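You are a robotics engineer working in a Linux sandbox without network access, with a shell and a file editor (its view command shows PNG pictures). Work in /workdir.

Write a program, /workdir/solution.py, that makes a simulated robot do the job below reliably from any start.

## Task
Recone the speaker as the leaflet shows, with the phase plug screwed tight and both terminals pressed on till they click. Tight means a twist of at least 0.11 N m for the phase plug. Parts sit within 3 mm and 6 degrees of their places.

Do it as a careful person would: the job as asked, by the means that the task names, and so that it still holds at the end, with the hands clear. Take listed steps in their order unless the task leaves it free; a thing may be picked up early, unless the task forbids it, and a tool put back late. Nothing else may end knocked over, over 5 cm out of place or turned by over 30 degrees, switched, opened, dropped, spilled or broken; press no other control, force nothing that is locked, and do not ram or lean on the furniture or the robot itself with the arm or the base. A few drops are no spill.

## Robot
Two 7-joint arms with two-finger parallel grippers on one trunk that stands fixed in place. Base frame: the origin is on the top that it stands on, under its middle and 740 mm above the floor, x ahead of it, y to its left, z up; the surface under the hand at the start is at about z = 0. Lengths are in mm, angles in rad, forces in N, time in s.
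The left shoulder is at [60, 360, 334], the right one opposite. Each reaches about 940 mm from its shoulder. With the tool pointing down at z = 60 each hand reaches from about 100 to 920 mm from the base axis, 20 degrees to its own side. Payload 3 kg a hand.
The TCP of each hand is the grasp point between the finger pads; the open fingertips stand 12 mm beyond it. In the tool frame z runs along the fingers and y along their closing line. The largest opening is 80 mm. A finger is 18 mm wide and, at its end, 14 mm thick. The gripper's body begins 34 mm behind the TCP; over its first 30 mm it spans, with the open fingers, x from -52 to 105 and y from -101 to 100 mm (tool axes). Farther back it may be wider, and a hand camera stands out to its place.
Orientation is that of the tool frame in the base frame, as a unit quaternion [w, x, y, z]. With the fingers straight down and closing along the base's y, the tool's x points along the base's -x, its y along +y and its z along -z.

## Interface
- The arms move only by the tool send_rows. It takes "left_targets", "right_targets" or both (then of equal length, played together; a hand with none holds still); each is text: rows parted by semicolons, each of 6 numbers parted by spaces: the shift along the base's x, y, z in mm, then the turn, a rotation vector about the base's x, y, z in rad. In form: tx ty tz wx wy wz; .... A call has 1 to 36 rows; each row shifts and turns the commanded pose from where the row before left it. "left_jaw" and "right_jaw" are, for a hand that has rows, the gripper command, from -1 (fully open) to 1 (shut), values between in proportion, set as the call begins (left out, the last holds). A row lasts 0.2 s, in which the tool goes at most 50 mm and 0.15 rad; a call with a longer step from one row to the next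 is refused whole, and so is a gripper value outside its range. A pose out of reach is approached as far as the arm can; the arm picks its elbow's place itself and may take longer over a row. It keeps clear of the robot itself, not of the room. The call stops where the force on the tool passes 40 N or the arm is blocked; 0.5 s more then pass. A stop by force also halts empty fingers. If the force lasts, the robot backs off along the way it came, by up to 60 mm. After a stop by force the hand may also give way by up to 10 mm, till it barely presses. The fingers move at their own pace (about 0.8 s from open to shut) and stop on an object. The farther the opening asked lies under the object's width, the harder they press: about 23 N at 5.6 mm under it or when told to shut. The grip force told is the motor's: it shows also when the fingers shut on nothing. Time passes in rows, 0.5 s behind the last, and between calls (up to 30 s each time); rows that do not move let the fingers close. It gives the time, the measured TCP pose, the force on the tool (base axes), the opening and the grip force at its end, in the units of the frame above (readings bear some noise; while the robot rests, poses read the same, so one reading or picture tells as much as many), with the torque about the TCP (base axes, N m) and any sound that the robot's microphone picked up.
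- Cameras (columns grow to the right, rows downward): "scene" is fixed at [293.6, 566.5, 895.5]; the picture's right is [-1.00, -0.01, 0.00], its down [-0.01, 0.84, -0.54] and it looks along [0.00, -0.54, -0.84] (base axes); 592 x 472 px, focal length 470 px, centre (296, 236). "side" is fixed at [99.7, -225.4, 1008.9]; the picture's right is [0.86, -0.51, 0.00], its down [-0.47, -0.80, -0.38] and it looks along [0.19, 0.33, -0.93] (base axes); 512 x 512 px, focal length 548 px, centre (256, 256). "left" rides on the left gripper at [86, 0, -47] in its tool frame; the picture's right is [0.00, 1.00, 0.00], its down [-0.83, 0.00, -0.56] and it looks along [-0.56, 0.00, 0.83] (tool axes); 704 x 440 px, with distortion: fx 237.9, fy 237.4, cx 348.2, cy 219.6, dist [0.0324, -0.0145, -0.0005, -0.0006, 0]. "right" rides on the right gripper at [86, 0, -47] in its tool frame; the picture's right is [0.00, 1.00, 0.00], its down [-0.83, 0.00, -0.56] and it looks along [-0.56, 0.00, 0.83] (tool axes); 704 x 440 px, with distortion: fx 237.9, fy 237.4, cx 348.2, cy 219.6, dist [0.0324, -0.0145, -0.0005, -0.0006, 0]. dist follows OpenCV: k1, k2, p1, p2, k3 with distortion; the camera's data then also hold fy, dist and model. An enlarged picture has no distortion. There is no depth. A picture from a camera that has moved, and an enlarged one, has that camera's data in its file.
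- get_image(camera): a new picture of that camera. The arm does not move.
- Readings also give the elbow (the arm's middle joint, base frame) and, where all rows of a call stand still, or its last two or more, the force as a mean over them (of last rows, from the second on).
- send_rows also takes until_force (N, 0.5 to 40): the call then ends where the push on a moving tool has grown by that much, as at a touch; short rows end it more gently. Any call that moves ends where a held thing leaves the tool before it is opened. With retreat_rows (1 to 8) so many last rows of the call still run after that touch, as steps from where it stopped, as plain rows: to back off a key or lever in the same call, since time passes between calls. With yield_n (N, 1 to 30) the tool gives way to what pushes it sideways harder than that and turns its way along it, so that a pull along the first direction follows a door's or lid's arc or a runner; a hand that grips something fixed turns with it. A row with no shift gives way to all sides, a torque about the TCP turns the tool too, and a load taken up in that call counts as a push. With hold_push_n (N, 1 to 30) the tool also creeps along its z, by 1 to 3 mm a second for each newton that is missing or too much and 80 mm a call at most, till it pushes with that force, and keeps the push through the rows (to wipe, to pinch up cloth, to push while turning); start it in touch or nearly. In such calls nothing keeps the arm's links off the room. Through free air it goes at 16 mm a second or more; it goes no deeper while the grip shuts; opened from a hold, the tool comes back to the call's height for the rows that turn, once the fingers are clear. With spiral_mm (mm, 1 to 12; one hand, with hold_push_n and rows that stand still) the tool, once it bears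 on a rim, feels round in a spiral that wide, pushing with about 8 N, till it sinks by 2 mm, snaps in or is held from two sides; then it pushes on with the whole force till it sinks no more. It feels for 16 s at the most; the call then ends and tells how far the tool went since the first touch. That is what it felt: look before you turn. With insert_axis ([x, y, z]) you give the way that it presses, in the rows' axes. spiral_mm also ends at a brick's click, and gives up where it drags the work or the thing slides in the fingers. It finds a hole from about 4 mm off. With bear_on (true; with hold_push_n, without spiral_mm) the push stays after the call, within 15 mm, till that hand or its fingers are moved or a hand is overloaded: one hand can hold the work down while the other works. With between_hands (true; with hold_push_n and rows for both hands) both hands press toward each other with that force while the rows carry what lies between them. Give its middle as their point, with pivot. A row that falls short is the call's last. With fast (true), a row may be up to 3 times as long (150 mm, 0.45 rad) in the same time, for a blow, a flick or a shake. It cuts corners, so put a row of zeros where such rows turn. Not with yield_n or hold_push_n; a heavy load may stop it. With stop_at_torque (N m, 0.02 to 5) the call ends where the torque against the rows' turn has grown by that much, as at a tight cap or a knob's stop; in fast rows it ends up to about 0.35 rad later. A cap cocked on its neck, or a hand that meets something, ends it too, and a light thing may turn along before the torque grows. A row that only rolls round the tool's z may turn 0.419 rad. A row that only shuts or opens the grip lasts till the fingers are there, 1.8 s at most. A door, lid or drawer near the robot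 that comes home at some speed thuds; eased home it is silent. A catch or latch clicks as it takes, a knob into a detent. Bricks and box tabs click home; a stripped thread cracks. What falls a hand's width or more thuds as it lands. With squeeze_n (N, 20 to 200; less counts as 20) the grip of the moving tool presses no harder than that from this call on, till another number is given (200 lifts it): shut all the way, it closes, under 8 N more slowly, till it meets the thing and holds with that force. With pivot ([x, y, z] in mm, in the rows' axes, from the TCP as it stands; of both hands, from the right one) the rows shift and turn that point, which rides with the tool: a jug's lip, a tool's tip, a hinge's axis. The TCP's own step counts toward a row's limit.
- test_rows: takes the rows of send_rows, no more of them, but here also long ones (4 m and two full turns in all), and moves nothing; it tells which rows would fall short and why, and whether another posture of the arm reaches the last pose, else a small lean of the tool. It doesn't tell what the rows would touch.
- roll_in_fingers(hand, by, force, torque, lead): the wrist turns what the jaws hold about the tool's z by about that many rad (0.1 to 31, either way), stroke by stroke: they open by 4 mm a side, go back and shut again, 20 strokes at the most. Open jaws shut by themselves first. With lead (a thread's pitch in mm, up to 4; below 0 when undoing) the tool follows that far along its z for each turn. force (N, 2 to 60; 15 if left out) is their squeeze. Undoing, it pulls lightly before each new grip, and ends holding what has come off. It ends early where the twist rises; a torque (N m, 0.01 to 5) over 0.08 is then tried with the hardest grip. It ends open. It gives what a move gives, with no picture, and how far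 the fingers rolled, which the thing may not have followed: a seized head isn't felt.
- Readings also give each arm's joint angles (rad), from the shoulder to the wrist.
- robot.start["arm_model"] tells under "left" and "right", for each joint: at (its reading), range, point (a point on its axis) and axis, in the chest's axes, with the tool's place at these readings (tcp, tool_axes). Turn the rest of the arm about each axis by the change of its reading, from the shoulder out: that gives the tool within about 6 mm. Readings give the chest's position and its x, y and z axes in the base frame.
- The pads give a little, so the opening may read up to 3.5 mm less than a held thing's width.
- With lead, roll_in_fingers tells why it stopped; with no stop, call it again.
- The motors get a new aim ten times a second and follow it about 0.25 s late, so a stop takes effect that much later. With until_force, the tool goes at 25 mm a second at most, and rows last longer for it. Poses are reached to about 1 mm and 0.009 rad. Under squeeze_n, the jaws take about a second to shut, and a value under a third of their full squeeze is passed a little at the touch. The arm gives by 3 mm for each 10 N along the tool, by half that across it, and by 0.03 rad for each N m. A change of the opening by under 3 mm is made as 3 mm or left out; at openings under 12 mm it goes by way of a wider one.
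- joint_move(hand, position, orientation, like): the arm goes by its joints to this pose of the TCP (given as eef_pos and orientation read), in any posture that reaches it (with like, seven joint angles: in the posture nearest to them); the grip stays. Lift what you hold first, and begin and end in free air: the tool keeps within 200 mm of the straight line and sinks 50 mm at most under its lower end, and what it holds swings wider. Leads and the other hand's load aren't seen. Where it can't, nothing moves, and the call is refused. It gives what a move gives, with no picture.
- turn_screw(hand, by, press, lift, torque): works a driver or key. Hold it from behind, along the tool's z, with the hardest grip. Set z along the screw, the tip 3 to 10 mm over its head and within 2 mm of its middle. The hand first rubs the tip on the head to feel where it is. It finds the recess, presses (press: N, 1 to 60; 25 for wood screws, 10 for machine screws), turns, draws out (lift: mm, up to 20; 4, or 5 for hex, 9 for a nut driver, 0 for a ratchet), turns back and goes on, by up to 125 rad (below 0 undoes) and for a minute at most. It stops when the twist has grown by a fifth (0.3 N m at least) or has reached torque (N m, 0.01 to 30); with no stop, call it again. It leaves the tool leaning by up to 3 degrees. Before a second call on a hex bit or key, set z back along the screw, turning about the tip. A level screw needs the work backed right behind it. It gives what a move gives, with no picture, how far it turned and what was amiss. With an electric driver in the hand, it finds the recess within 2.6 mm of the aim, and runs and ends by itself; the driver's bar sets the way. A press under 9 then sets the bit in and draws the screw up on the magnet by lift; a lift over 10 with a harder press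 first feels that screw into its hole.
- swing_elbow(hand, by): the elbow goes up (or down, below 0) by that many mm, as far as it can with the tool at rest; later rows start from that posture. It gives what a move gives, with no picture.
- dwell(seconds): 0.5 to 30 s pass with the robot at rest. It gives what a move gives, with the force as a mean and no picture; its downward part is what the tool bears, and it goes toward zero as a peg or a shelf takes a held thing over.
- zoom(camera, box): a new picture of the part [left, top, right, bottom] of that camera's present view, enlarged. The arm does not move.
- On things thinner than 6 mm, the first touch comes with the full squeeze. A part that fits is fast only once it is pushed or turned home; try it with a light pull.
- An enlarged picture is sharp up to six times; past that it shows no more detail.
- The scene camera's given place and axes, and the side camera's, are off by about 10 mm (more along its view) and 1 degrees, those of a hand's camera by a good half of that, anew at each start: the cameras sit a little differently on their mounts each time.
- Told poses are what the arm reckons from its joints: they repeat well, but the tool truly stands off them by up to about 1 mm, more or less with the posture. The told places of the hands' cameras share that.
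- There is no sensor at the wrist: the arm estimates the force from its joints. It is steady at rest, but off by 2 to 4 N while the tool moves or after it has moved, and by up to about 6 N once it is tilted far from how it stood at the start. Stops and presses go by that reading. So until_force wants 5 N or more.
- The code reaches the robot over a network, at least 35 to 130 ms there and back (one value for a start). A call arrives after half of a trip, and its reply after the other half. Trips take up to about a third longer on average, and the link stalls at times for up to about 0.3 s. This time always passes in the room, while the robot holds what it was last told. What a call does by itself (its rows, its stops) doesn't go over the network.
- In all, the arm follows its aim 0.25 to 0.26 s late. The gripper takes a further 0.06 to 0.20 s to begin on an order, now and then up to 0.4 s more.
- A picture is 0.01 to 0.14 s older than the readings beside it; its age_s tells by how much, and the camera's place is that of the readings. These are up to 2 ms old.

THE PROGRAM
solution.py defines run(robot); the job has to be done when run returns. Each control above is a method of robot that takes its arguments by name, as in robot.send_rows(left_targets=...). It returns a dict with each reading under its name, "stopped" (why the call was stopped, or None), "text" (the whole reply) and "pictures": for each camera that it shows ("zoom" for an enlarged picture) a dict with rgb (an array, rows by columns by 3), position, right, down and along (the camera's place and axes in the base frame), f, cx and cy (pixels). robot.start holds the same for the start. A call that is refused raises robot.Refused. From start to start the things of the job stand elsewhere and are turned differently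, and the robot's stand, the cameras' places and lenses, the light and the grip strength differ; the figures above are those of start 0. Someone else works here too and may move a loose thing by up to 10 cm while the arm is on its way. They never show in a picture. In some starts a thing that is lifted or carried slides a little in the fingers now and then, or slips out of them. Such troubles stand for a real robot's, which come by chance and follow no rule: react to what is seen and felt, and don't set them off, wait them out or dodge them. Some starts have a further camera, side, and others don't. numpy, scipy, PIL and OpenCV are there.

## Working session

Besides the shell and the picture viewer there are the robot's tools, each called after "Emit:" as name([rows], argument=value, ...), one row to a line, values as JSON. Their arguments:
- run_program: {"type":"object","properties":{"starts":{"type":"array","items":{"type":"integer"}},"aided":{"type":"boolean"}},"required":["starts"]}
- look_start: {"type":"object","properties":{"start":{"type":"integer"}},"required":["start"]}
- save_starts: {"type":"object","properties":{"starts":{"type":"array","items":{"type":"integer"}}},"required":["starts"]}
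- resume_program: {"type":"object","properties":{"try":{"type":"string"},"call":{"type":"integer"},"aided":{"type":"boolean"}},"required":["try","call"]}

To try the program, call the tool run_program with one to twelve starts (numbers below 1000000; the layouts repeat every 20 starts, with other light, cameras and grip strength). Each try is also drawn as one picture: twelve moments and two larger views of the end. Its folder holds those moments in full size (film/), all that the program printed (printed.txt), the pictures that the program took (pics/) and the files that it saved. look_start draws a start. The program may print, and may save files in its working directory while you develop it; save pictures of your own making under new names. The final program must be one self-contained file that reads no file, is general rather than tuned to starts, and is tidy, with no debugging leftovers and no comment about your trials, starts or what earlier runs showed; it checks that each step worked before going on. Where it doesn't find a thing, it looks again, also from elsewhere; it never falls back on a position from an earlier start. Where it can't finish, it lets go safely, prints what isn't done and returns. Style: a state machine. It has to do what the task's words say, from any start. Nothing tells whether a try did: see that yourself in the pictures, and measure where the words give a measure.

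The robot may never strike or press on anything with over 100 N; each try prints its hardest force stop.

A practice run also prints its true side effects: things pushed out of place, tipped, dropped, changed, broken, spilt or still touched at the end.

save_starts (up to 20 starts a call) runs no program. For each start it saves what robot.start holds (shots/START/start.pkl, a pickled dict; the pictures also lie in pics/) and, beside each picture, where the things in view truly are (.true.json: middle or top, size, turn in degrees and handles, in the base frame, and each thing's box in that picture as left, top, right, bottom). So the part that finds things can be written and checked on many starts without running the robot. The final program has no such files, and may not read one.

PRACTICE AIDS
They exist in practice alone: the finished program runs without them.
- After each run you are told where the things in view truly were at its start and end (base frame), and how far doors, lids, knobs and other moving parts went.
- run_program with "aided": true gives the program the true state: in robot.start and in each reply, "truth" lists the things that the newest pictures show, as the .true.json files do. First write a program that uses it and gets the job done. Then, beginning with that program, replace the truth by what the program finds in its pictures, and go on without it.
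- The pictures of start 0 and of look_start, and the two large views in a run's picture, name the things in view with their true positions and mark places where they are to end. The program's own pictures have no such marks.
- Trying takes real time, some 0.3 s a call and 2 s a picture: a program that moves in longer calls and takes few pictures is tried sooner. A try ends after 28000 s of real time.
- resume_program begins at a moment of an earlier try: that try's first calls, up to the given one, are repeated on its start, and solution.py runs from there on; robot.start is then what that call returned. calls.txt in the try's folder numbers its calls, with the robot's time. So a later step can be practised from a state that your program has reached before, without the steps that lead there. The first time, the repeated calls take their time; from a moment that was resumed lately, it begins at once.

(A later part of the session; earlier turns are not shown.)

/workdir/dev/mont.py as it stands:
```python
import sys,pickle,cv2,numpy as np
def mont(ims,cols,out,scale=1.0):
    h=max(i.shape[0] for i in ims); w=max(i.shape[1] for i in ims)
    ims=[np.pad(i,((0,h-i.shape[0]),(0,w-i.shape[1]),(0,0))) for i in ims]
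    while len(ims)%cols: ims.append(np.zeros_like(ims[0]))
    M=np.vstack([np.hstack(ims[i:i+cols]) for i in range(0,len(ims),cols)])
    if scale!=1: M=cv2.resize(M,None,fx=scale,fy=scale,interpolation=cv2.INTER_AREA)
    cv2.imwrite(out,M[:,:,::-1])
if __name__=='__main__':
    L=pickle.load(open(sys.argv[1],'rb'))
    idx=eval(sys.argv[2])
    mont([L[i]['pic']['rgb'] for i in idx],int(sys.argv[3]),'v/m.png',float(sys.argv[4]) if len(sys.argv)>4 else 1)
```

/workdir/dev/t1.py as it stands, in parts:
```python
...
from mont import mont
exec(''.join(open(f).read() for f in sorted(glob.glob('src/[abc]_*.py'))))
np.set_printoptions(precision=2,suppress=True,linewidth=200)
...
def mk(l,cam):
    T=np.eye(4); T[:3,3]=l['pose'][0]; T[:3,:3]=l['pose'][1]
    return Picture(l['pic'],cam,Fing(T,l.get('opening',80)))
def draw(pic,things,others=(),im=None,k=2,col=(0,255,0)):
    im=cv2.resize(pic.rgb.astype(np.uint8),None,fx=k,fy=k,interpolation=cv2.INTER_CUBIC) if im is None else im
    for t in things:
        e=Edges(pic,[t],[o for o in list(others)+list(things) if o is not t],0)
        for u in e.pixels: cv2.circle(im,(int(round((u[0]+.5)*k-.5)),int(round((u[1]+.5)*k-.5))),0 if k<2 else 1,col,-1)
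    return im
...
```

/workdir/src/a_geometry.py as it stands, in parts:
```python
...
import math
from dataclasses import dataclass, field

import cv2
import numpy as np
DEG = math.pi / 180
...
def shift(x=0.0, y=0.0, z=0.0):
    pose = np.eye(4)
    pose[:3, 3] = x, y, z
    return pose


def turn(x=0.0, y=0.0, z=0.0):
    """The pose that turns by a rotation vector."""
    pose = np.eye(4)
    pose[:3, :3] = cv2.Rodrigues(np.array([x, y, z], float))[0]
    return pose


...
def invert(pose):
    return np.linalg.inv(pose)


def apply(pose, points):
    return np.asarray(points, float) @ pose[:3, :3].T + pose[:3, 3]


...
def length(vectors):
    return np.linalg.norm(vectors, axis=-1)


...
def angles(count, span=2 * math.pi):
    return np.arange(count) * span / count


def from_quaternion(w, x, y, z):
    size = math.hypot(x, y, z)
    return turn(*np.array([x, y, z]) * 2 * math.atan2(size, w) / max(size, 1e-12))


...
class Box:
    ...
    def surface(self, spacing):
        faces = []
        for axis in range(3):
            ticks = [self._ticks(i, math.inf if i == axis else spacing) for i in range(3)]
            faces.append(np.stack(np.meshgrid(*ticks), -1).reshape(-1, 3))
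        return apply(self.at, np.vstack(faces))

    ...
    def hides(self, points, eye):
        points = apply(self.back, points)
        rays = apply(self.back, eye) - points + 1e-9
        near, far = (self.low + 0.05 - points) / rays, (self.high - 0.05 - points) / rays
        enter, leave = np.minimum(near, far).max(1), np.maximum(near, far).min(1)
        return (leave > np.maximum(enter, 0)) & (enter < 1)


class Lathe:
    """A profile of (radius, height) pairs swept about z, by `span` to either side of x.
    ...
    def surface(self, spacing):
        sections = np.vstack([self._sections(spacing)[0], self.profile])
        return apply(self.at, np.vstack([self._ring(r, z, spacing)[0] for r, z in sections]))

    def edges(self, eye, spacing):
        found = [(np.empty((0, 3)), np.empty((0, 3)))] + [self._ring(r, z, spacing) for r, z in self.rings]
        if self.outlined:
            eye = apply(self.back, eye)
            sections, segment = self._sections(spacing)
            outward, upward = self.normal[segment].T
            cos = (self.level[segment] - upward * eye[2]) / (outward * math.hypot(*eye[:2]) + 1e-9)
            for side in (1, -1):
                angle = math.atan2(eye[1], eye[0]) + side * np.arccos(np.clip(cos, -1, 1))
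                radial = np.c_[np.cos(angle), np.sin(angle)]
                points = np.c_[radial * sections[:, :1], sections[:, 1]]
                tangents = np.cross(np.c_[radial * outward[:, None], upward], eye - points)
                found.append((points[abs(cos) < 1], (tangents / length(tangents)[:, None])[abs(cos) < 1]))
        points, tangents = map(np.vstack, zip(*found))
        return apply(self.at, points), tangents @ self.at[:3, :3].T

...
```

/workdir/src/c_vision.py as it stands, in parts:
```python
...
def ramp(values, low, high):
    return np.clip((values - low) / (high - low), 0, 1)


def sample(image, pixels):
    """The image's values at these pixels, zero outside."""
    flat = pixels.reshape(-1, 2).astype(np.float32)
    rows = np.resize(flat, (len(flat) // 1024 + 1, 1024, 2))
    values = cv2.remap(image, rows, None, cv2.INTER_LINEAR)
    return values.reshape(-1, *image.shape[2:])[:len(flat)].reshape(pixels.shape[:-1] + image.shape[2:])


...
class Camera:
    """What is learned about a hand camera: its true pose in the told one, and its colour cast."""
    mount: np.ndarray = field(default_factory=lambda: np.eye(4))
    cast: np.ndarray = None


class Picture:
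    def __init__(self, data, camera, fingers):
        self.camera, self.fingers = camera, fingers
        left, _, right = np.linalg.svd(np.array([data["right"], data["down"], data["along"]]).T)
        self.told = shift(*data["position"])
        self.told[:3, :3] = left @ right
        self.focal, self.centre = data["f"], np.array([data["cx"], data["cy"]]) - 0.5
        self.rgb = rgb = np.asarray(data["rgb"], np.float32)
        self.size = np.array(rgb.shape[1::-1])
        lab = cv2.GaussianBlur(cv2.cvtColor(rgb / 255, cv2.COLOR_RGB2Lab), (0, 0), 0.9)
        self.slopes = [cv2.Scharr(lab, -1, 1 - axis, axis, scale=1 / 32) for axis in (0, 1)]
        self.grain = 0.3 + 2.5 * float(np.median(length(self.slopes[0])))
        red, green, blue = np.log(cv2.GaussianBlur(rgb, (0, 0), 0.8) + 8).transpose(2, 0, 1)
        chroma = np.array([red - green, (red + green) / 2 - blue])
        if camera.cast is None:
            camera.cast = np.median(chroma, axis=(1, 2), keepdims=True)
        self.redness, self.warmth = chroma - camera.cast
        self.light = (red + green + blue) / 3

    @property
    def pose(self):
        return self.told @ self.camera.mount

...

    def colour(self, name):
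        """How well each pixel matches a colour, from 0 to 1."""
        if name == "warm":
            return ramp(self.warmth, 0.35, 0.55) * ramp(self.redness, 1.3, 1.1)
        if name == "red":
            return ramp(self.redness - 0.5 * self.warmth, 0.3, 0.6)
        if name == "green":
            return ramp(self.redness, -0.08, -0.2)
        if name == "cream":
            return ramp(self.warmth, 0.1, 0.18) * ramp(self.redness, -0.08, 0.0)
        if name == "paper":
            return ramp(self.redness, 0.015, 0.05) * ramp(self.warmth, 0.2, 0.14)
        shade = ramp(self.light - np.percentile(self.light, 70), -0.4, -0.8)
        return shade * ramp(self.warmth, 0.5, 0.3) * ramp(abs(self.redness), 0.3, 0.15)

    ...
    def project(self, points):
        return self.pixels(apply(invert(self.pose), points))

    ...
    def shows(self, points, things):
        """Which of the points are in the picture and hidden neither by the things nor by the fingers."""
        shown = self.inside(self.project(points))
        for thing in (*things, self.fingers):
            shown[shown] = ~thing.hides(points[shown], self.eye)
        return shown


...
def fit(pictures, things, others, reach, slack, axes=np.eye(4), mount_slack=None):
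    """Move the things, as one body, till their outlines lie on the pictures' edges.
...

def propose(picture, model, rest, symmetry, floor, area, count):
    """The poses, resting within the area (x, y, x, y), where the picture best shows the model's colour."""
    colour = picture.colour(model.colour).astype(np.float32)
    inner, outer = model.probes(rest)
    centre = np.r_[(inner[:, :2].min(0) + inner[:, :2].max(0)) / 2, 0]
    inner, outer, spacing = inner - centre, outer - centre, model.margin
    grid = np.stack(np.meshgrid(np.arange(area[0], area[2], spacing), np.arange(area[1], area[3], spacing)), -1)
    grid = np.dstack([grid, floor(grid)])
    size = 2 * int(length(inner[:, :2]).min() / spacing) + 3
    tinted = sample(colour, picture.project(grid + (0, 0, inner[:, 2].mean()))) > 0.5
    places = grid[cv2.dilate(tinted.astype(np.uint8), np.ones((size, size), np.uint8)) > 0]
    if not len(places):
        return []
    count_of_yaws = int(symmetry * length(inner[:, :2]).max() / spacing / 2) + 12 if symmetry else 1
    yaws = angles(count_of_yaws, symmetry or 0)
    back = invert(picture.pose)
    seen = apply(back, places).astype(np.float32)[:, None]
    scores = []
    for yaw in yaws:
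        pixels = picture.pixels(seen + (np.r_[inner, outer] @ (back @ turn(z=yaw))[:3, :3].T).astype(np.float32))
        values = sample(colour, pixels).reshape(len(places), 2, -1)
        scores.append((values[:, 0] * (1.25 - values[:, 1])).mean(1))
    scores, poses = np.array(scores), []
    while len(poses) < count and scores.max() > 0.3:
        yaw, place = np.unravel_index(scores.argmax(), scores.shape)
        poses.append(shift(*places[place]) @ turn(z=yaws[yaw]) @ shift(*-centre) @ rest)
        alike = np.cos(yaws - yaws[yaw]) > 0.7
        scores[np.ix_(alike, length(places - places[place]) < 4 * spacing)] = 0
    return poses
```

```bash
cd /workdir && python3 - <<'E'
import re
s=open('src/a_geometry.py').read()
s=s.replace('''        return (leave > np.maximum(enter, 0)) & (enter < 1)
''','''        return (leave > np.maximum(enter, 1 / length(rays))) & (enter < 1)
''')
s=s.replace('''def from_quaternion(''','''def heading_of(vector):
    return math.atan2(vector[1], vector[0])


def grid(low, high, spacing):
    """Points (x, y, 0) that fill a rectangle, in rows of equal y."""
    x, y = np.meshgrid(np.arange(low[0], high[0], spacing), np.arange(low[1], high[1], spacing))
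    return np.dstack([x, y, 0.0 * x])


def from_quaternion(''')
s=s.replace("angle = math.atan2(eye[1], eye[0]) + side","angle = heading_of(eye) + side")
s=s.replace("from dataclasses import dataclass, field\n","from dataclasses import dataclass, field\nfrom functools import cached_property\n")
open('src/a_geometry.py','w').write(s)
E
cat > src/b_models.py <<'E'


# ---------------------------------------------------------------------------------------------
# The things of the job. A part's origin is at its foot and its z axis points up when it is seated.
# ---------------------------------------------------------------------------------------------

@dataclass(frozen=True)
class Grip:
    """How a part is taken from above: the tool's height over its foot, and the fingers' openings."""
    height: float
    width: float
    approach: float
    release: float


@dataclass(eq=False)
class Model:
    """A kind of thing. `marks` are its coloured patches as (colour, shapes); by default it is all of one colour."""
    name: str
    shapes: list
    colour: str = None
    margin: float = 3.0
    yaws: float = 0.0
    stock: int = 1
    grip: Grip = None
    rolls: bool = False
    marks: list = None

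    def __post_init__(self):
        self.marks = self.marks or [(self.colour, self.shapes)]
        self.surface = np.vstack([shape.surface(1.5) for shape in self.shapes])
        self.sparse = self.surface[::len(self.surface) // 600 + 1]
        self.height = self.surface[:, 2].max()
        self.radius = length(self.surface[:, :2]).max()

    @cached_property
    def rests(self):
        """The ways in which it rests on a flat top: (pose, the range of turns that look different, probes)."""
        rests = [(np.eye(4), self.yaws)]
        if self.rolls:
            rests.append((shift(-self.height / 2, 0, self.radius) @ turn(y=90 * DEG), 360 * DEG))
        return [(pose, yaws, [self._probes(shapes, pose) for _, shapes in self.marks]) for pose, yaws in rests]

    def _probes(self, shapes, pose):
        """Points just inside and just outside of the shapes' outline, seen from above."""
        points = apply(pose, np.vstack([shape.surface(1.0) for shape in shapes]))
        corner = points[:, :2].min(0) - 5
        cells = np.rint((points[:, :2] - corner) * 2).astype(int)
        mask = np.zeros(cells.max(0)[::-1] + 10, np.uint8)
        mask[cells[:, 1], cells[:, 0]] = 1
        mask = cv2.morphologyEx(mask, cv2.MORPH_CLOSE, np.ones((4, 4), np.uint8))
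        outline = max(cv2.findContours(mask, cv2.RETR_EXTERNAL, cv2.CHAIN_APPROX_NONE)[0], key=len)[:, 0] / 2
        chosen = np.linspace(0, len(outline), 32, endpoint=False).astype(int)
        inward = (np.roll(outline, -5, 0) - np.roll(outline, 5, 0))[chosen, ::-1] * [1, -1]
        inward = np.c_[inward / length(inward)[:, None], np.zeros(len(chosen))]
        rim = np.array([(*xy, points[length(points[:, :2] - xy) < 2.5, 2].mean()) for xy in outline[chosen] + corner])
        return np.array([rim + self.margin * inward, rim - self.margin * inward])


@dataclass(eq=False)
class Thing:
    model: Model
    pose: np.ndarray
    quality: float = 0.0

    @property
    def middle(self):
        return apply(self.pose, (0, 0, self.model.height / 2))

    @property
    def points(self):
        return apply(self.pose, self.model.sparse)

    def flipped(self):
        """The same thing with its ends swapped."""
        return Thing(self.model, self.pose @ shift(z=self.model.height) @ turn(x=math.pi), self.quality)

    def overlaps(self, other):
        """Whether the two stand on much the same patch of the bench."""
        hulls = [cv2.convexHull(thing.points[:, :2].astype(np.float32)) for thing in (self, other)]
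        return cv2.intersectConvexConvex(*hulls)[0] > 0.4 * min(map(cv2.contourArea, hulls))

    def hides(self, points, eye):
        rays = points - eye
        near = length(np.cross(self.middle - eye, rays)) < length(rays) * (self.model.radius + self.model.height / 2)
        if near.any():
            back = invert(self.pose)
            points, eye = apply(back, points[near]), apply(back, eye)
            near[near] = np.any([shape.hides(points, eye) for shape in self.model.shapes], axis=0)
        return near


def tray_model(colour, half_x, half_y):
    shapes, corner = [], 12.0
    for quarter, (far, wide) in enumerate([(half_x, half_y), (half_y, half_x)] * 2):
        at, half = turn(z=quarter * 90 * DEG), wide - corner
        shapes.append(Lathe([(2, -half), (2, half)], at=at @ shift(far - 2, 0, 11) @ turn(x=90 * DEG), outlined=True))
        shapes.append(Lathe([(corner, 0), (corner, 13), (corner - 4, 13), (corner - 4, 0)], span=45 * DEG,
                            at=at @ shift(far - corner, half) @ turn(z=45 * DEG)))
    top = Box((-half_x, -half_y, 11), (half_x, half_y, 11))
    return Model(colour + " tray", shapes, margin=8, yaws=180 * DEG, marks=[(colour, [top])])


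def terminal_model(name, colour):
    body = Lathe([(0, 0), (7.6, 0), (7.6, 20), (0, 20)], [(7.3, 0), (7.3, 20)], outlined=True)
    return Model(name, [body], colour, grip=Grip(19, 15, 30, 24), rolls=True)


TRAY_FLOOR = 5.0
GASKET_RADIUS, GASKET_SPAN = 82.5, 0.745
BLACK_PIN, RED_PIN = shift(-111, 20, 34.2), shift(-111, -20, 34.2)

BOARD = Box((-124, -36, 31), (-97, 36, 34.2))
BASKET = Model("basket", [
    Lathe([(91, 77.2), (91, 85.5), (89.5, 85.5), (89, 80.2), (74, 80.2), (74, 77.2), (91, 77.2)],
          [(91, 77.2), (91, 85.5), (89.6, 85.5), (74, 80.2), (74, 77.2)]),
    Lathe([(49, 0), (49, 43.6), (40, 43.6), (40, 33.6), (20, 33.6), (20, 12), (14.3, 12), (14.3, 47.6), (12.5, 49.6),
           (3, 49.6), (3, 59.6), (0, 59.6)], [(49, 43.6), (40, 43.6), (40, 33.6), (20, 33.6), (14.3, 47.6), (12.5, 49.6)]),
    *[Lathe([(2, 0), (2, 7), (0, 10.3)], [(11.5, 0), (4, 0)], at=pin) for pin in (BLACK_PIN, RED_PIN)],
    BOARD], yaws=360 * DEG, marks=[("red", [Lathe([(0, 0), (11.5, 0)], at=RED_PIN)]), ("cream", [BOARD])])
LEAFLET = Model("leaflet", [Box((0, -210, 0), (3, 210, 326), turn(y=36 * DEG))], margin=10, yaws=360 * DEG,
                marks=[("paper", [Box((0, -210, 0), (1, 210, 90), turn(y=36 * DEG))])])
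TRAYS = [tray_model("cream", 125, 125), tray_model("green", 125, 120)]
PEG = Model("peg", [Lathe([(12, 0), (12, 12), (0, 12)], [(12, 0), (12, 12)], outlined=True)], "warm")

COIL = Model("voice coil", [Lathe([(14.9, 0), (16.7, 0), (16.7, 50), (14.9, 50), (14.9, 0)],
                                  [(16.7, 0), (16.7, 50), (14.9, 50)], outlined=True)],
             "warm", 2.5, grip=Grip(47, 32, 56, 42), rolls=True)
SPIDER = Model("spider", [Lathe([(17.3, 0), (46, 0), (46, 1), (20.4, 1), (20.4, 11.3), (17.3, 11.3), (17.3, 0)],
                                [(46, 0), (46, 1), (20.4, 11.3), (17.3, 11.3), (17.3, 0)])],
               "warm", 4, grip=Grip(17.5, 40, 60, 50))
SURROUND = Lathe([(66, 25.6), (71.5, 29), (77, 25.2), (84.5, 25.2)], [(66, 25.6), (84.5, 25.1)])
CONE = Model("cone", [Lathe([(17.3, 0), (40, 15), (66, 25.6)]), SURROUND,
                      Lathe([(17.3, 4), (24.8, 27.6), (23.4, 27.9)], [(24.8, 27.6), (23.4, 27.9)])],
             margin=6, grip=Grip(33.5, 48, 64, 58), marks=[("dark", [SURROUND])])
GASKET = Model("gasket", [
    Lathe([(77, 0), (88, 0), (88, 12), (77, 12), (77, 0)], [(77, 0), (88, 0), (88, 12), (77, 12)],
          at=shift(-GASKET_RADIUS), span=GASKET_SPAN),
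    *[Box((77, 0, 0), (88, -0.3 * end, 12), shift(-GASKET_RADIUS) @ turn(z=end * GASKET_SPAN)) for end in (1, -1)],
], "warm", yaws=360 * DEG, stock=4, grip=Grip(18.5, 10.5, 27, 19))
DOME = [(13 * math.cos(angle), 47 + 16 * math.sin(angle)) for angle in np.linspace(0, 90 * DEG, 13)]
PLUG = Model("phase plug", [Lathe([(0, 0), (13, 0), *DOME], [(13, 0)], outlined=True)], "warm",
             grip=Grip(50, 25, 46, 39), rolls=True)
BLACK, RED = terminal_model("black terminal", "dark"), terminal_model("red terminal", "red")
PARTS = [COIL, SPIDER, CONE, GASKET, PLUG, BLACK, RED]

MAST = Model("mast", [Box((-60, -45, 0), (60, 45, 20), drawn=False), Lathe([(35, 0), (35, 700), (0, 700)])])
ARM_BASE = Model("arm base", [Lathe([(85, 0), (85, 420), (0, 420)])])
E
python3 - <<'E'
s=open('/workdir/src/c_vision.py').read()
i=s.index('def propose(')
s=s[:i]+'''def propose(picture, model, places):
    """For each way of resting, the poses at which the picture shows the model's colours, the likeliest first."""
    back = invert(picture.pose)
    colours = [picture.colour(name).astype(np.float32) for name, _ in model.marks]

    def shade(colour, seen, probes, yaw):
        offsets = (probes @ (back @ turn(z=yaw))[:3, :3].T).astype(np.float32)
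        return sample(colour, picture.pixels(seen[:, None] + offsets))

    def best_first(rest, span, probes):
        inner = probes[0][0]
        centre = (inner.min(0) + inner.max(0)) * (0.5, 0.5, 0)
        probes, radii = [pairs - centre for pairs in probes], length((inner - centre)[:, :2])
        tinted = sample(colours[0], picture.project(places + (0, 0, inner[:, 2].mean()))) > 0.5
        size = 2 * int(radii.min() / model.margin) + 3
        near = places[cv2.dilate(tinted.astype(np.uint8), np.ones((size, size), np.uint8)) > 0]
        seen = apply(back, near).astype(np.float32)
        widest = max(length(pairs[0, :, :2]).max() for pairs in probes)
        yaws = angles(int(span * widest / model.margin / 2) + 12 if span else 1, span)
        scores = np.zeros((len(yaws), len(near)))
        for row, yaw in zip(scores, yaws):
            likely = shade(colours[0], seen, probes[0][0, ::7], yaw).mean(1) > 0.35
            for colour, (inside, outside) in zip(colours, probes):
                contrast = shade(colour, seen[likely], inside, yaw) * (1.25 - shade(colour, seen[likely], outside, yaw))
                row[likely] += contrast.mean(1) / len(colours)
        while scores.size and scores.max() > 0.3:
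            yaw, place = np.unravel_index(scores.argmax(), scores.shape)
            yield shift(*near[place]) @ turn(z=yaws[yaw]) @ shift(*-centre) @ rest
            scores[np.ix_(np.cos(yaws - yaws[yaw]) > 0.7, length(near - near[place]) < 4 * model.margin)] = 0

    return [best_first(*rest) for rest in model.rests]


def tint(picture, thing, others):
    """The share of the thing's first mark that has its colour in the picture."""
    colour, shapes = thing.model.marks[0]
    points = apply(thing.pose, np.vstack([shape.surface(thing.model.radius / 8) for shape in shapes]))
    pixels = picture.project(points[picture.shows(points, others)])
    return sample(picture.colour(colour), pixels).sum() / max(len(pixels), 1)
'''
s=s.replace('''    def colour(self, name):
        """How well each pixel matches a colour, from 0 to 1."""
        if name''','''    def colour(self, name):
        """How well each pixel matches a colour, from 0 to 1."""
        if name not in self.colours:
            self.colours[name] = self._match(name).astype(np.float32)
        return self.colours[name]

    def _match(self, name):
        if name''')
s=s.replace("        self.light = (red + green + blue) / 3\n","        self.light = (red + green + blue) / 3\n        self.colours = {}\n")
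s=s.replace("[picture.colour(name).astype(np.float32) for","[picture.colour(name) for")
open('/workdir/src/c_vision.py','w').write(s)
E
cat > src/d_world.py <<'E'


# ---------------------------------------------------------------------------------------------
# What is known of the bench
# ---------------------------------------------------------------------------------------------

BENCH = (-20, -520), (680, 700)
SEEN_WELL = 0.45


class World:
    def __init__(self):
        self.things = [Thing(MAST, shift()), Thing(ARM_BASE, shift(60, 360)), Thing(ARM_BASE, shift(60, -360))]
        self.speaker = []

    def all(self, model):
        return [thing for thing in self.things if thing.model is model]

    def loose(self, model):
        return [thing for thing in self.all(model) if thing not in self.speaker]

    def others(self, *things):
        return [thing for thing in self.things if thing not in things]

    def floor(self, points):
        """The height of the bench or the tray under each point."""
        height = np.zeros(np.shape(points)[:-1])
        for tray in (thing for model in TRAYS for thing in self.all(model)):
            within = abs(apply(invert(tray.pose), points)[..., :2]) < tray.model.surface[:, :2].max(0)
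            height = np.where(within.all(-1), TRAY_FLOOR, height)
        return height

    def refine(self, picture, thing, others, reach, tilted=False):
        """Fit a thing to the picture. Its quality tells how well both its edges and its colour match."""
        sink, tilt = (8, 0.25) if tilted else (1 if picture.camera.calibrated else 8, 0)
        fit([picture], [thing], others, reach, [10, 10, sink, tilt, tilt, 0.2])
        if thing.model not in (LEAFLET, *TRAYS):
            thing.quality *= min(1.0, tint(picture, thing, others) / 0.7)
        return thing

    def search(self, picture, models, others, area=BENCH):
        """The things of these models, apart from the others, that the picture shows resting in the area."""
        def is_free(thing, taken):
            return thing.model in TRAYS or not any(thing.overlaps(t) for t in taken if t.model not in TRAYS)

        found = []
        for model in models:
            places = grid(*area, model.margin)
            places[..., 2] = self.floor(places) * (model not in TRAYS)
            for poses in propose(picture, model, places):
                guesses = (Thing(model, pose) for pose in itertools.islice(poses, 40))
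                for guess in itertools.islice((t for t in guesses if is_free(t, others)), 2 + 2 * model.stock):
                    found.append(self.refine(picture, guess, others, 12 if model is BASKET else 1.5 * model.margin))
        chosen = []
        for thing in sorted(found, key=lambda t: -t.quality):
            if thing.quality > (SEEN_WELL if thing.model.grip else 0.25) and is_free(thing, others + chosen):
                chosen.append(thing)
        return chosen

    def update(self, picture, models):
        """Follow the loose things that the picture should show, and look for those that are missing."""
        missed = []
        for thing in (thing for model in models for thing in self.loose(model)):
            others = self.others(thing)
            if picture.shows(thing.points, others).mean() > 0.6:
                trial = self.refine(picture, Thing(thing.model, thing.pose), others, 5)
                if trial.quality > max(SEEN_WELL, 0.7 * thing.quality):
                    thing.pose, thing.quality = trial.pose, trial.quality
                else:
                    missed.append(thing)
        wanted = [m for m in models if len(self.all(m)) < m.stock or any(thing.model is m for thing in missed)]
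        for new in self.search(picture, wanted, self.others(*missed)):
            stale = [thing for thing in missed if thing.model is new.model]
            if len(self.all(new.model)) < new.model.stock and not any(map(new.overlaps, stale)):
                self.things.append(new)
            elif stale:
                thing = min(stale, key=lambda t: length(t.middle - new.middle))
                thing.pose, thing.quality = new.pose, new.quality
                missed.remove(thing)
        return missed

    def add_cloth(self, picture):
        """Enter any large red patch as a block to keep clear of."""
        places = grid(*BENCH, 4) + (0, 0, 30)
        mask = (sample(picture.colour("red"), picture.project(places)) > 0.4).astype(np.uint8)
        mask = cv2.morphologyEx(mask, cv2.MORPH_CLOSE, np.ones((4, 4), np.uint8))
        points = places[cv2.morphologyEx(mask, cv2.MORPH_OPEN, np.ones((11, 11), np.uint8)) > 0]
        if len(points):
            low, high = points.min(0), points.max(0)
            half = (high - low) / 2 + 10
            block = Box((-half[0], -half[1], 0), (half[0], half[1], 70), drawn=False)
            self.things.append(Thing(Model("cloth", [block]), shift(*(low + high)[:2] / 2)))
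E
sed -i 's/    cast: np.ndarray = None/    cast: np.ndarray = None\n    calibrated: bool = False/' src/c_vision.py
sed -i "s#src/\[abc\]_\*.py#src/[abcd]_*.py#" dev/t1.py
cat > dev/t7.py <<'E'
exec(open('dev/t1.py').read().split("if __name__")[0])
ims=[]
for d in sorted(glob.glob('runs/007_*'))[eval(sys.argv[1])]:
    L=pickle.load(open(d+'/log.pkl','rb')); pics=[mk(L[1],Camera()),mk(L[0],Camera())]
    w=World(); tt=[]
    for pic in pics:
        for ms in ([BASKET],[LEAFLET],TRAYS):
            t0=time.time(); w.update(pic,ms); tt.append(round(time.time()-t0,1))
    w.add_cloth(pics[1])
    for pic in pics:
        t0=time.time(); w.update(pic,PARTS+[PEG]); tt.append(round(time.time()-t0,1))
    T=[t for l in L for t in l['truth'] if 'centre' in t]
    out=[]
    for t in w.things[3:]:
        c=t.points; c=(c.min(0)+c.max(0))/2
        e=min([np.linalg.norm((np.array(u['centre'])-c)[:2]) for u in T if t.model.name.split()[0] in u['name']] or [-1])
        out.append('%s %.0f %.2f'%(t.model.name[:6],e,t.quality))
    print(d[-3:],sum(tt).__round__(),len(out),'|'.join(out))
    ims+=[draw(p,w.things[3:],k=1) for p in pics]
print(tt)
mont(ims[:6],2,'v/m.png')
E
python3 dev/t7.py "slice(0,3)"
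```

```text
100 8 15 leafle 6 0.59|cream  6 0.67|green  3 0.55|cloth 46 0.00|phase  6 0.86|spider 3 0.78|red te 19 0.67|cone 2 0.72|voice  3 0.51|black  16 0.60|gasket 8 0.71|gasket 7 0.73|gasket 7 0.72|gasket 6 0.65|peg -1 0.34
103 8 16 leafle 3 0.61|cream  6 0.73|green  7 0.64|basket 5 0.25|cloth 35 0.00|spider 4 0.84|phase  1 0.75|cone 5 0.81|voice  11 0.69|red te 16 0.70|black  7 0.51|gasket 4 0.48|peg -1 0.27|gasket 3 0.76|gasket 3 0.74|gasket 4 0.69
105 6 12 leafle 192 0.30|cream  4 0.91|green  4 0.59|cloth 12 0.00|black  7 0.72|gasket 5 0.63|red te 6 0.60|gasket 5 0.56|gasket 3 0.47|peg -1 0.73|cone 3 0.67|phase  9 0.49
[0.2, 0.2, 0.3, 0.3, 0.0, 0.2, 2.6, 2.5]
```

View /workdir/v/m.png

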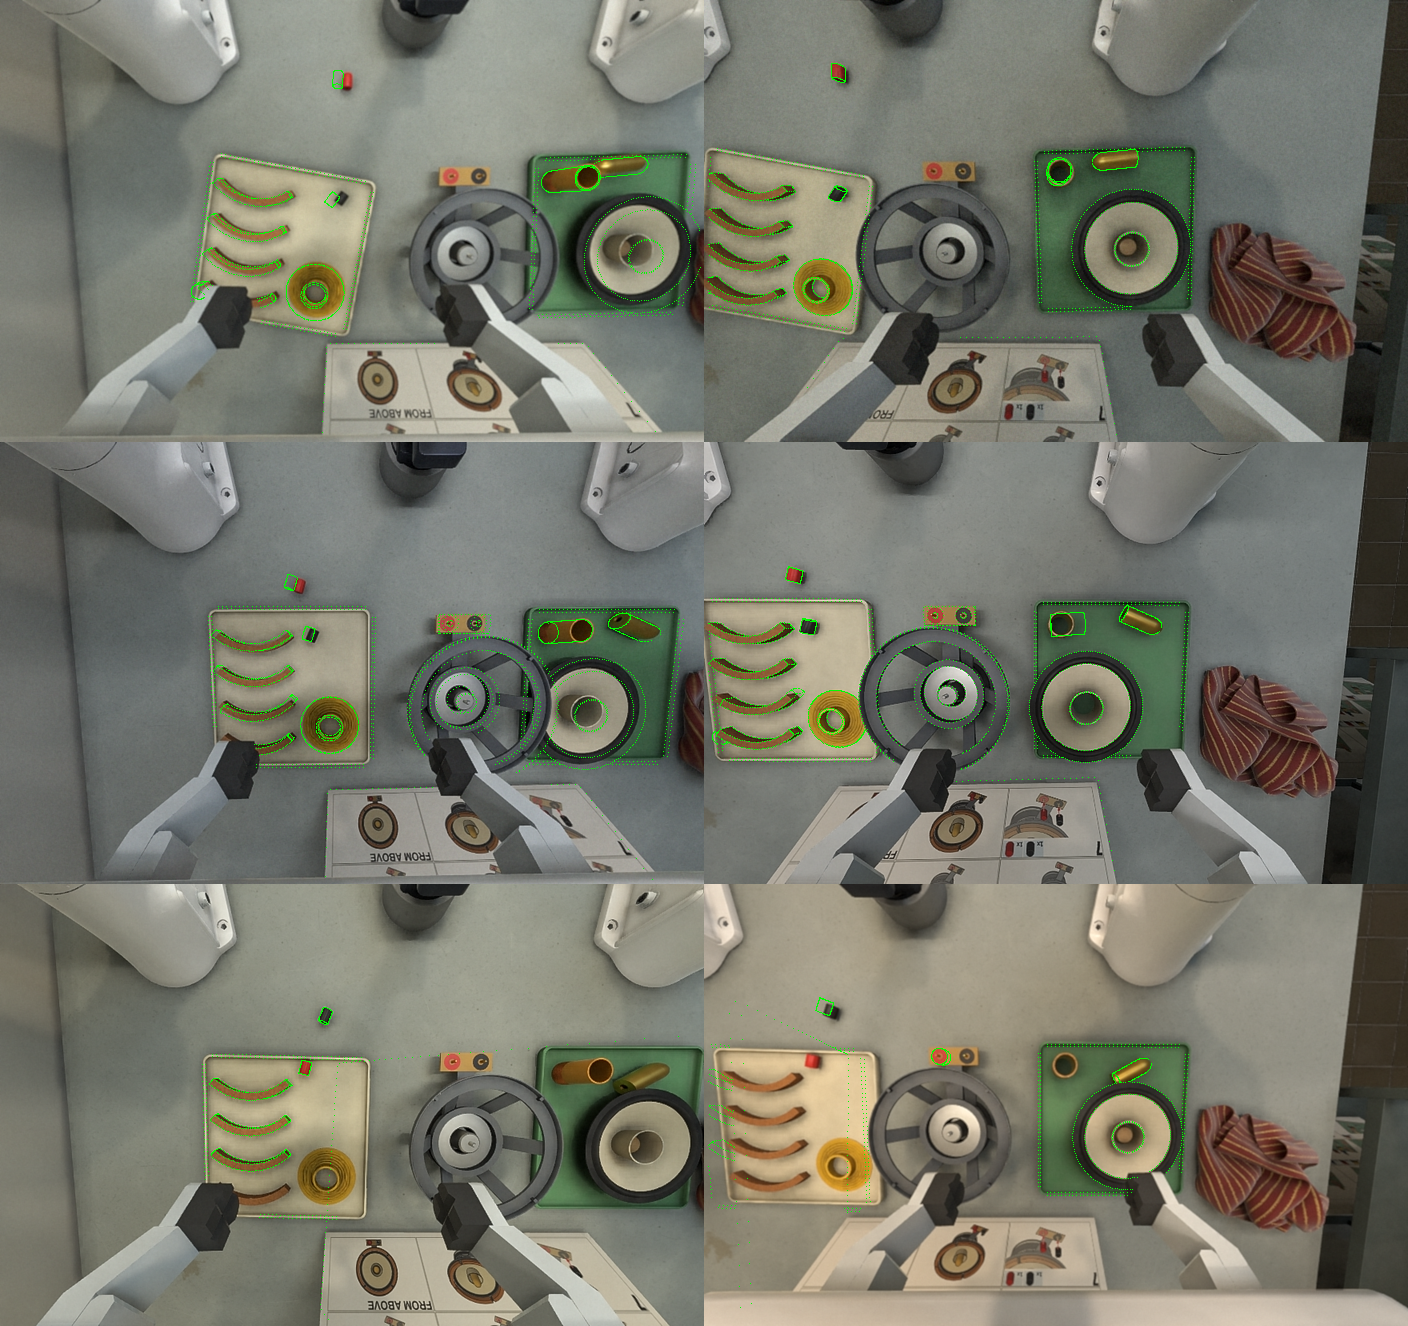

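```bash
cd /workdir && sed -i 's/yaws = angles(int(span \* widest \/ model.margin \/ 2) + 12 if span else 1, span)/yaws = angles(int(span * widest \/ model.margin \/ 2) + 12 if span else 1, span) - span \/ 2/' src/c_vision.py && sed -i 's/margin=10, yaws=360 \* DEG/margin=10, yaws=60 * DEG/' src/b_models.py && cat > dev/t8.py <<'E'
exec(open('dev/t1.py').read().split("if __name__")[0])
for d in sorted(glob.glob('runs/007_*')):
    L=pickle.load(open(d+'/log.pkl','rb'))
    for pic in [mk(L[1],Camera())]:
        w=World(); out=[]
        for m in (BASKET,LEAFLET):
          for P in itertools.islice(propose(pic,m,grid(*BENCH,m.margin))[0],2):
            t=Thing(m,P); q=fit([pic],[t],[],12,[10,10,8,0,0,.2])
            out.append('(%.0f %.0f %.0f)>(%.0f %.0f %.0f %.0f) q%.2f t%.2f'%(*P[:2,3],heading_of(P[:,0])/DEG,*t.pose[:3,3],heading_of(t.pose[:,0])/DEG,q,tint(pic,t,[])))
        print(d[-3:],' | '.join(out))
E
python3 dev/t8.py
```

```text
100 (352 58 -3)>(353 64 3 0) q0.59 t0.22 | (133 15 -175)>(134 12 1 -174) q0.07 t0.22 | (513 80 0)>(508 74 13 0) q0.59 t0.47 | (316 -107 -30)>(312 -99 -2 -32) q0.08 t0.43
103 (359 65 3)>(360 65 -5 1) q0.61 t0.27 | (142 12 -175)>(141 14 -6 -175) q0.07 t0.26 | (523 78 3)>(522 84 -4 1) q0.55 t0.72 | (553 120 0)>(565 135 -9 -1) q0.13 t0.56
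105 (353 71 3)>(355 61 9 0) q0.65 t0.25 | (134 28 -180)>(133 22 4 -180) q0.08 t0.25 | (523 68 3)>(520 77 10 1) q0.44 t0.73 | (553 120 0)>(567 127 -30 4) q0.19 t0.66
109 (353 62 3)>(355 58 -1 -0) q0.65 t0.25 | (134 19 -180)>(133 18 -3 -180) q0.08 t0.24 | (503 20 0)>(507 31 6 -0) q0.48 t0.78 | (553 58 3)>(550 75 4 -4) q0.15 t0.61
111 (311 68 3)>(311 63 -2 -1) q0.66 t0.26 | (90 35 175)>(95 25 9 178) q0.06 t0.42 | (563 -100 0)>(569 -100 4 1) q0.11 t0.49 | (553 70 0)>(559 71 7 6) q0.22 t0.59
113 (362 -34 3)>(363 -39 4 0) q0.64 t0.16 | (143 -77 -180)>(141 -80 -9 -178) q0.07 t0.16 | (523 30 0)>(524 14 3 1) q0.49 t0.64 | (223 -200 0)>(231 -187 8 -2) q0.26 t0.26
114 (362 59 3)>(362 62 -15 -0) q0.64 t0.24 | (143 16 -180)>(142 11 4 -179) q0.07 t0.26 | (513 70 0)>(522 69 -14 0) q0.51 t0.51 | (513 10 0)>(517 6 2 -3) q0.18 t0.36
115 (311 20 3)>(314 12 5 -0) q0.54 t0.23 | (94 -33 -175)>(93 -35 -3 -174) q0.07 t0.23 | (553 100 0)>(565 97 -31 8) q0.25 t0.49 | (483 30 0)>(474 28 11 -2) q0.62 t0.58
116 (308 65 3)>(311 60 -0 0) q0.56 t0.26 | (91 12 -175)>(91 11 2 -176) q0.09 t0.26 | (553 140 0)>(559 147 2 0) q0.15 t0.70 | (463 61 -3)>(462 65 6 -3) q0.66 t0.53
119 (358 -44 -3)>(359 -39 2 -0) q0.59 t0.18 | (137 -77 -180)>(136 -75 4 178) q0.08 t0.18 | (513 41 -3)>(510 47 -5 -0) q0.48 t0.56 | (513 81 -3)>(515 79 -12 -0) q0.40 t0.63
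```

```bash
cd /workdir && cat > dev/t6.py <<'E'
exec(open('dev/t1.py').read().split("if __name__")[0])
ims=[]
for d in sorted(glob.glob('runs/007_*')):
    L=pickle.load(open(d+'/log.pkl','rb'))
    T=[t for l in L for t in l['truth'] if 'leaflet' in t['name']][0]
    for l in L[:2]:
        pic=mk(l,Camera()); x0=T['centre'][0]-96; y0=T['centre'][1]
        a=grid((5,-190),(40,190),5); a[...,2]=a[...,0]*1.376; a+=(x0+5,y0,0); b=grid((-35,-190),(-12,190),5)+(x0,y0,0)
        a=a.reshape(-1,3); b=b.reshape(-1,3); a=a[pic.shows(a,[])]; b=b[pic.shows(b,[])]
        f=lambda p:np.array([np.median(sample(c.astype(np.float32),pic.project(p))) for c in (pic.redness,pic.warmth,pic.light-np.percentile(pic.light,70))])
        print(d[-3:],f(a),f(b),end='   ')
        if d.endswith('111'): ims+= [pic.rgb.astype(np.uint8), np.dstack([pic.colour('paper'),pic.colour('cream'),pic.colour('red')]).__mul__(255).astype(np.uint8)]
    print()
mont(ims,2,'v/m.png',.8)
E
python3 dev/t6.py | cut -c1-200
```

```text
100 [0.05 0.05 0.1 ] [-0.01 -0.01 -0.21]   100 [0.05 0.04 0.15] [-0.01 -0.   -0.12]   
103 [0.05 0.05 0.07] [-0.   -0.01 -0.21]   103 [0.05 0.05 0.12] [-0.01 -0.01 -0.12]   
105 [ 0.05  0.05 -0.04] [-0.01 -0.   -0.24]   105 [0.04 0.04 0.11] [-0.    0.01 -0.13]   
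109 [0.05 0.06 0.07] [ 0.    0.01 -0.23]   109 [0.05 0.05 0.05] [ 0.    0.   -0.15]   
111 [ 0.05  0.05 -0.05] [-0.    0.   -0.25]   111 [0.04 0.04 0.04] [-0.01 -0.   -0.18]   
113 [0.05 0.05 0.1 ] [-0.   -0.01 -0.27]   113 [0.05 0.04 0.03] [-0.01 -0.   -0.26]   
114 [ 0.05  0.06 -0.01] [-0.01 -0.02 -0.27]   114 [0.05 0.04 0.13] [-0.01 -0.   -0.15]   
115 [0.06 0.06 0.09] [-0.01 -0.   -0.18]   115 [ 0.04  0.04 -0.06] [-0.01  0.   -0.33]   
116 [ 0.   -0.02 -0.02] [ 0.02  0.03 -0.15]   116 [0.04 0.05 0.06] [-0.   -0.   -0.23]   
119 [0.05 0.06 0.04] [-0.01 -0.01 -0.34]   119 [0.05 0.05 0.05] [-0.01 -0.   -0.38]   
```

View /workdir/v/m.png

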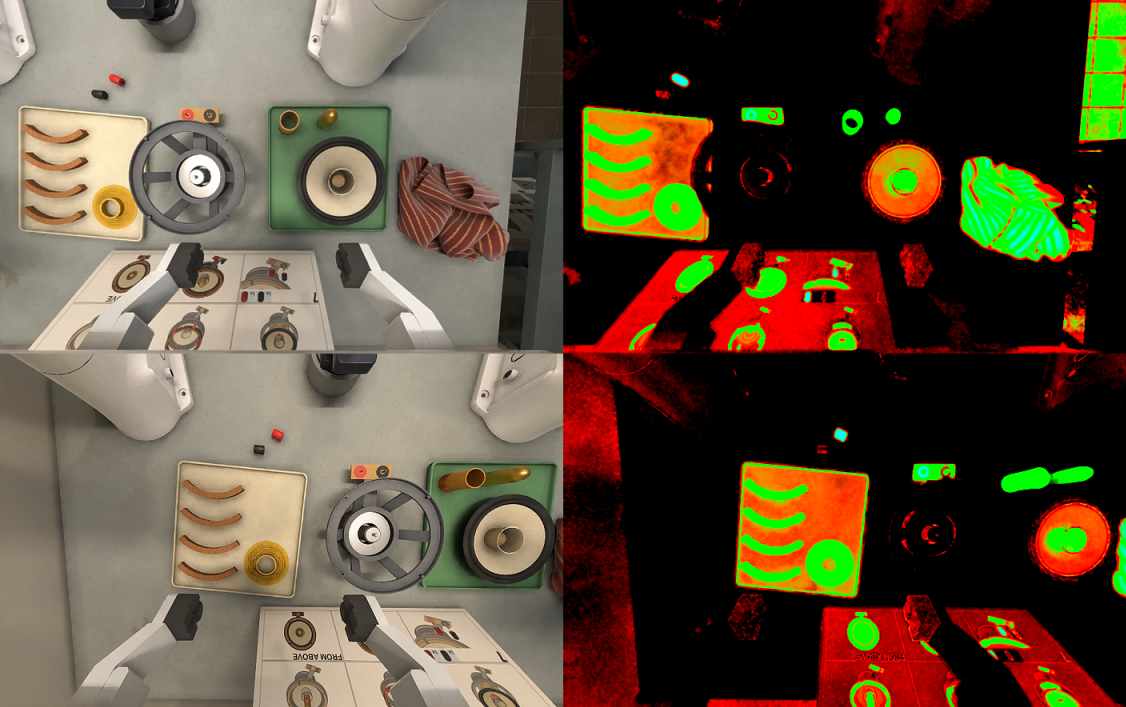

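```bash
cd /workdir && python3 - <<'E'
s=open('src/c_vision.py').read()
s=s.replace("return ramp(self.redness, 0.015, 0.05) * ramp(self.warmth, 0.2, 0.14)","return ramp(self.redness, 0.01, 0.04) * ramp(self.warmth, 0.0, 0.03)")
open('src/c_vision.py','w').write(s)
s=open('src/d_world.py').read()
s=s.replace("if thing.model not in (LEAFLET, *TRAYS):","if thing.model not in (BASKET, LEAFLET, *TRAYS):")
s=s.replace("2 + 2 * model.stock)","6 + model.stock)")
s=s.replace("thing.quality > (SEEN_WELL if thing.model.grip else 0.25) and","thing.quality > SEEN_WELL and")
s=s.replace("SEEN_WELL = 0.45","SEEN_WELL = 0.4")
s=s.replace('''        self.things = [Thing(MAST, shift()), Thing(ARM_BASE, shift(60, 360)), Thing(ARM_BASE, shift(60, -360))]
''','''        self.things = list(FIXTURES)
''')
open('src/d_world.py','w').write(s)
s=open('src/b_models.py').read()
s=s.replace('''    release: float
''','''    release: float
    ahead: float = 0.0
''')
s=s.replace("Grip(19, 15, 30, 24)","Grip(20, 15, 30, 24, ahead=3)")
s=s.replace('''"""How a part is taken from above: the tool's height over its foot, and the fingers' openings."""''','''"""How a part is taken from above: the tool's height over its foot, the fingers' openings, and how far
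    the part stands ahead of the pads' middle."""''')
s=s[:s.index('MAST =')]+'''MAST = Model("mast", [Box((-60, -50, 0), (60, 50, 20), drawn=False), Lathe([(45, 0), (45, 700), (0, 700)])])
ARM_BASE = Model("arm base", [Lathe([(90, 0), (90, 420), (0, 420)])])
FIXTURES = [Thing(MAST, shift()), Thing(ARM_BASE, shift(60, 360)), Thing(ARM_BASE, shift(60, -360))]
'''
open('src/b_models.py','w').write(s)
E
python3 dev/t7.py "slice(0,10)" | cut -c1-120; python3 dev/mont.py runs/011_start6/log.pkl "range(len(L))" 4 0.5; python3 dev/mont.py runs/004_start1/log.pkl "[0,5,8,11,14,17]" 2 ; cp v/m.png v/h.png;  python3 dev/mont.py runs/011_start6/log.pkl "range(len(L))" 4 0.5
```

```text
100 10 15 basket 2 0.56|leafle 6 0.59|cream  2 0.72|green  3 0.54|cloth 46 0.00|phase  6 0.86|spider 4 0.78|red te 19 0.
103 11 15 basket 5 0.63|leafle 12 0.55|cream  6 0.73|green  7 0.64|cloth 35 0.00|spider 4 0.84|phase  1 0.75|cone 5 0.81
105 12 16 basket 3 0.60|leafle 7 0.42|cream  1 0.74|green  2 0.42|cloth 12 0.00|spider 2 0.74|cone 3 0.67|black  2 0.50|
109 12 15 basket 3 0.54|leafle 9 0.41|cream  9 0.71|green  3 0.50|cloth 14 0.00|spider 2 0.74|red te 4 0.44|phase  9 0.8
111 10 14 basket 10 0.62|leafle 10 0.58|cream  10 0.69|green  10 0.73|spider 9 0.83|cone 9 0.80|voice  10 0.54|black  9 
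113 11 15 basket 8 0.55|leafle 15 0.50|cream  8 0.81|green  9 0.62|spider 5 0.72|phase  12 0.44|cone 7 0.69|black  3 0.5
114 12 15 basket 7 0.59|leafle 12 0.43|cream  10 0.66|green  4 0.41|cloth 13 0.00|spider 9 0.81|cone 9 0.71|black  8 0.7
115 11 15 basket 5 0.63|leafle 10 0.62|cream  6 0.84|green  6 0.69|cloth 26 0.00|spider 5 0.82|phase  5 0.69|red te 15 0
116 12 14 basket 7 0.56|leafle 8 0.64|cream  7 0.89|green  9 0.65|spider 14 0.61|black  6 0.77|cone 8 0.66|phase  3 0.82
119 10 16 basket 2 0.64|leafle 5 0.54|cream  3 0.70|green  10 0.46|cloth 45 0.00|phase  7 0.86|spider 3 0.64|black  5 0.
[0.4, 0.2, 0.8, 0.7, 0.0, 0.0, 5.0, 3.4]
```

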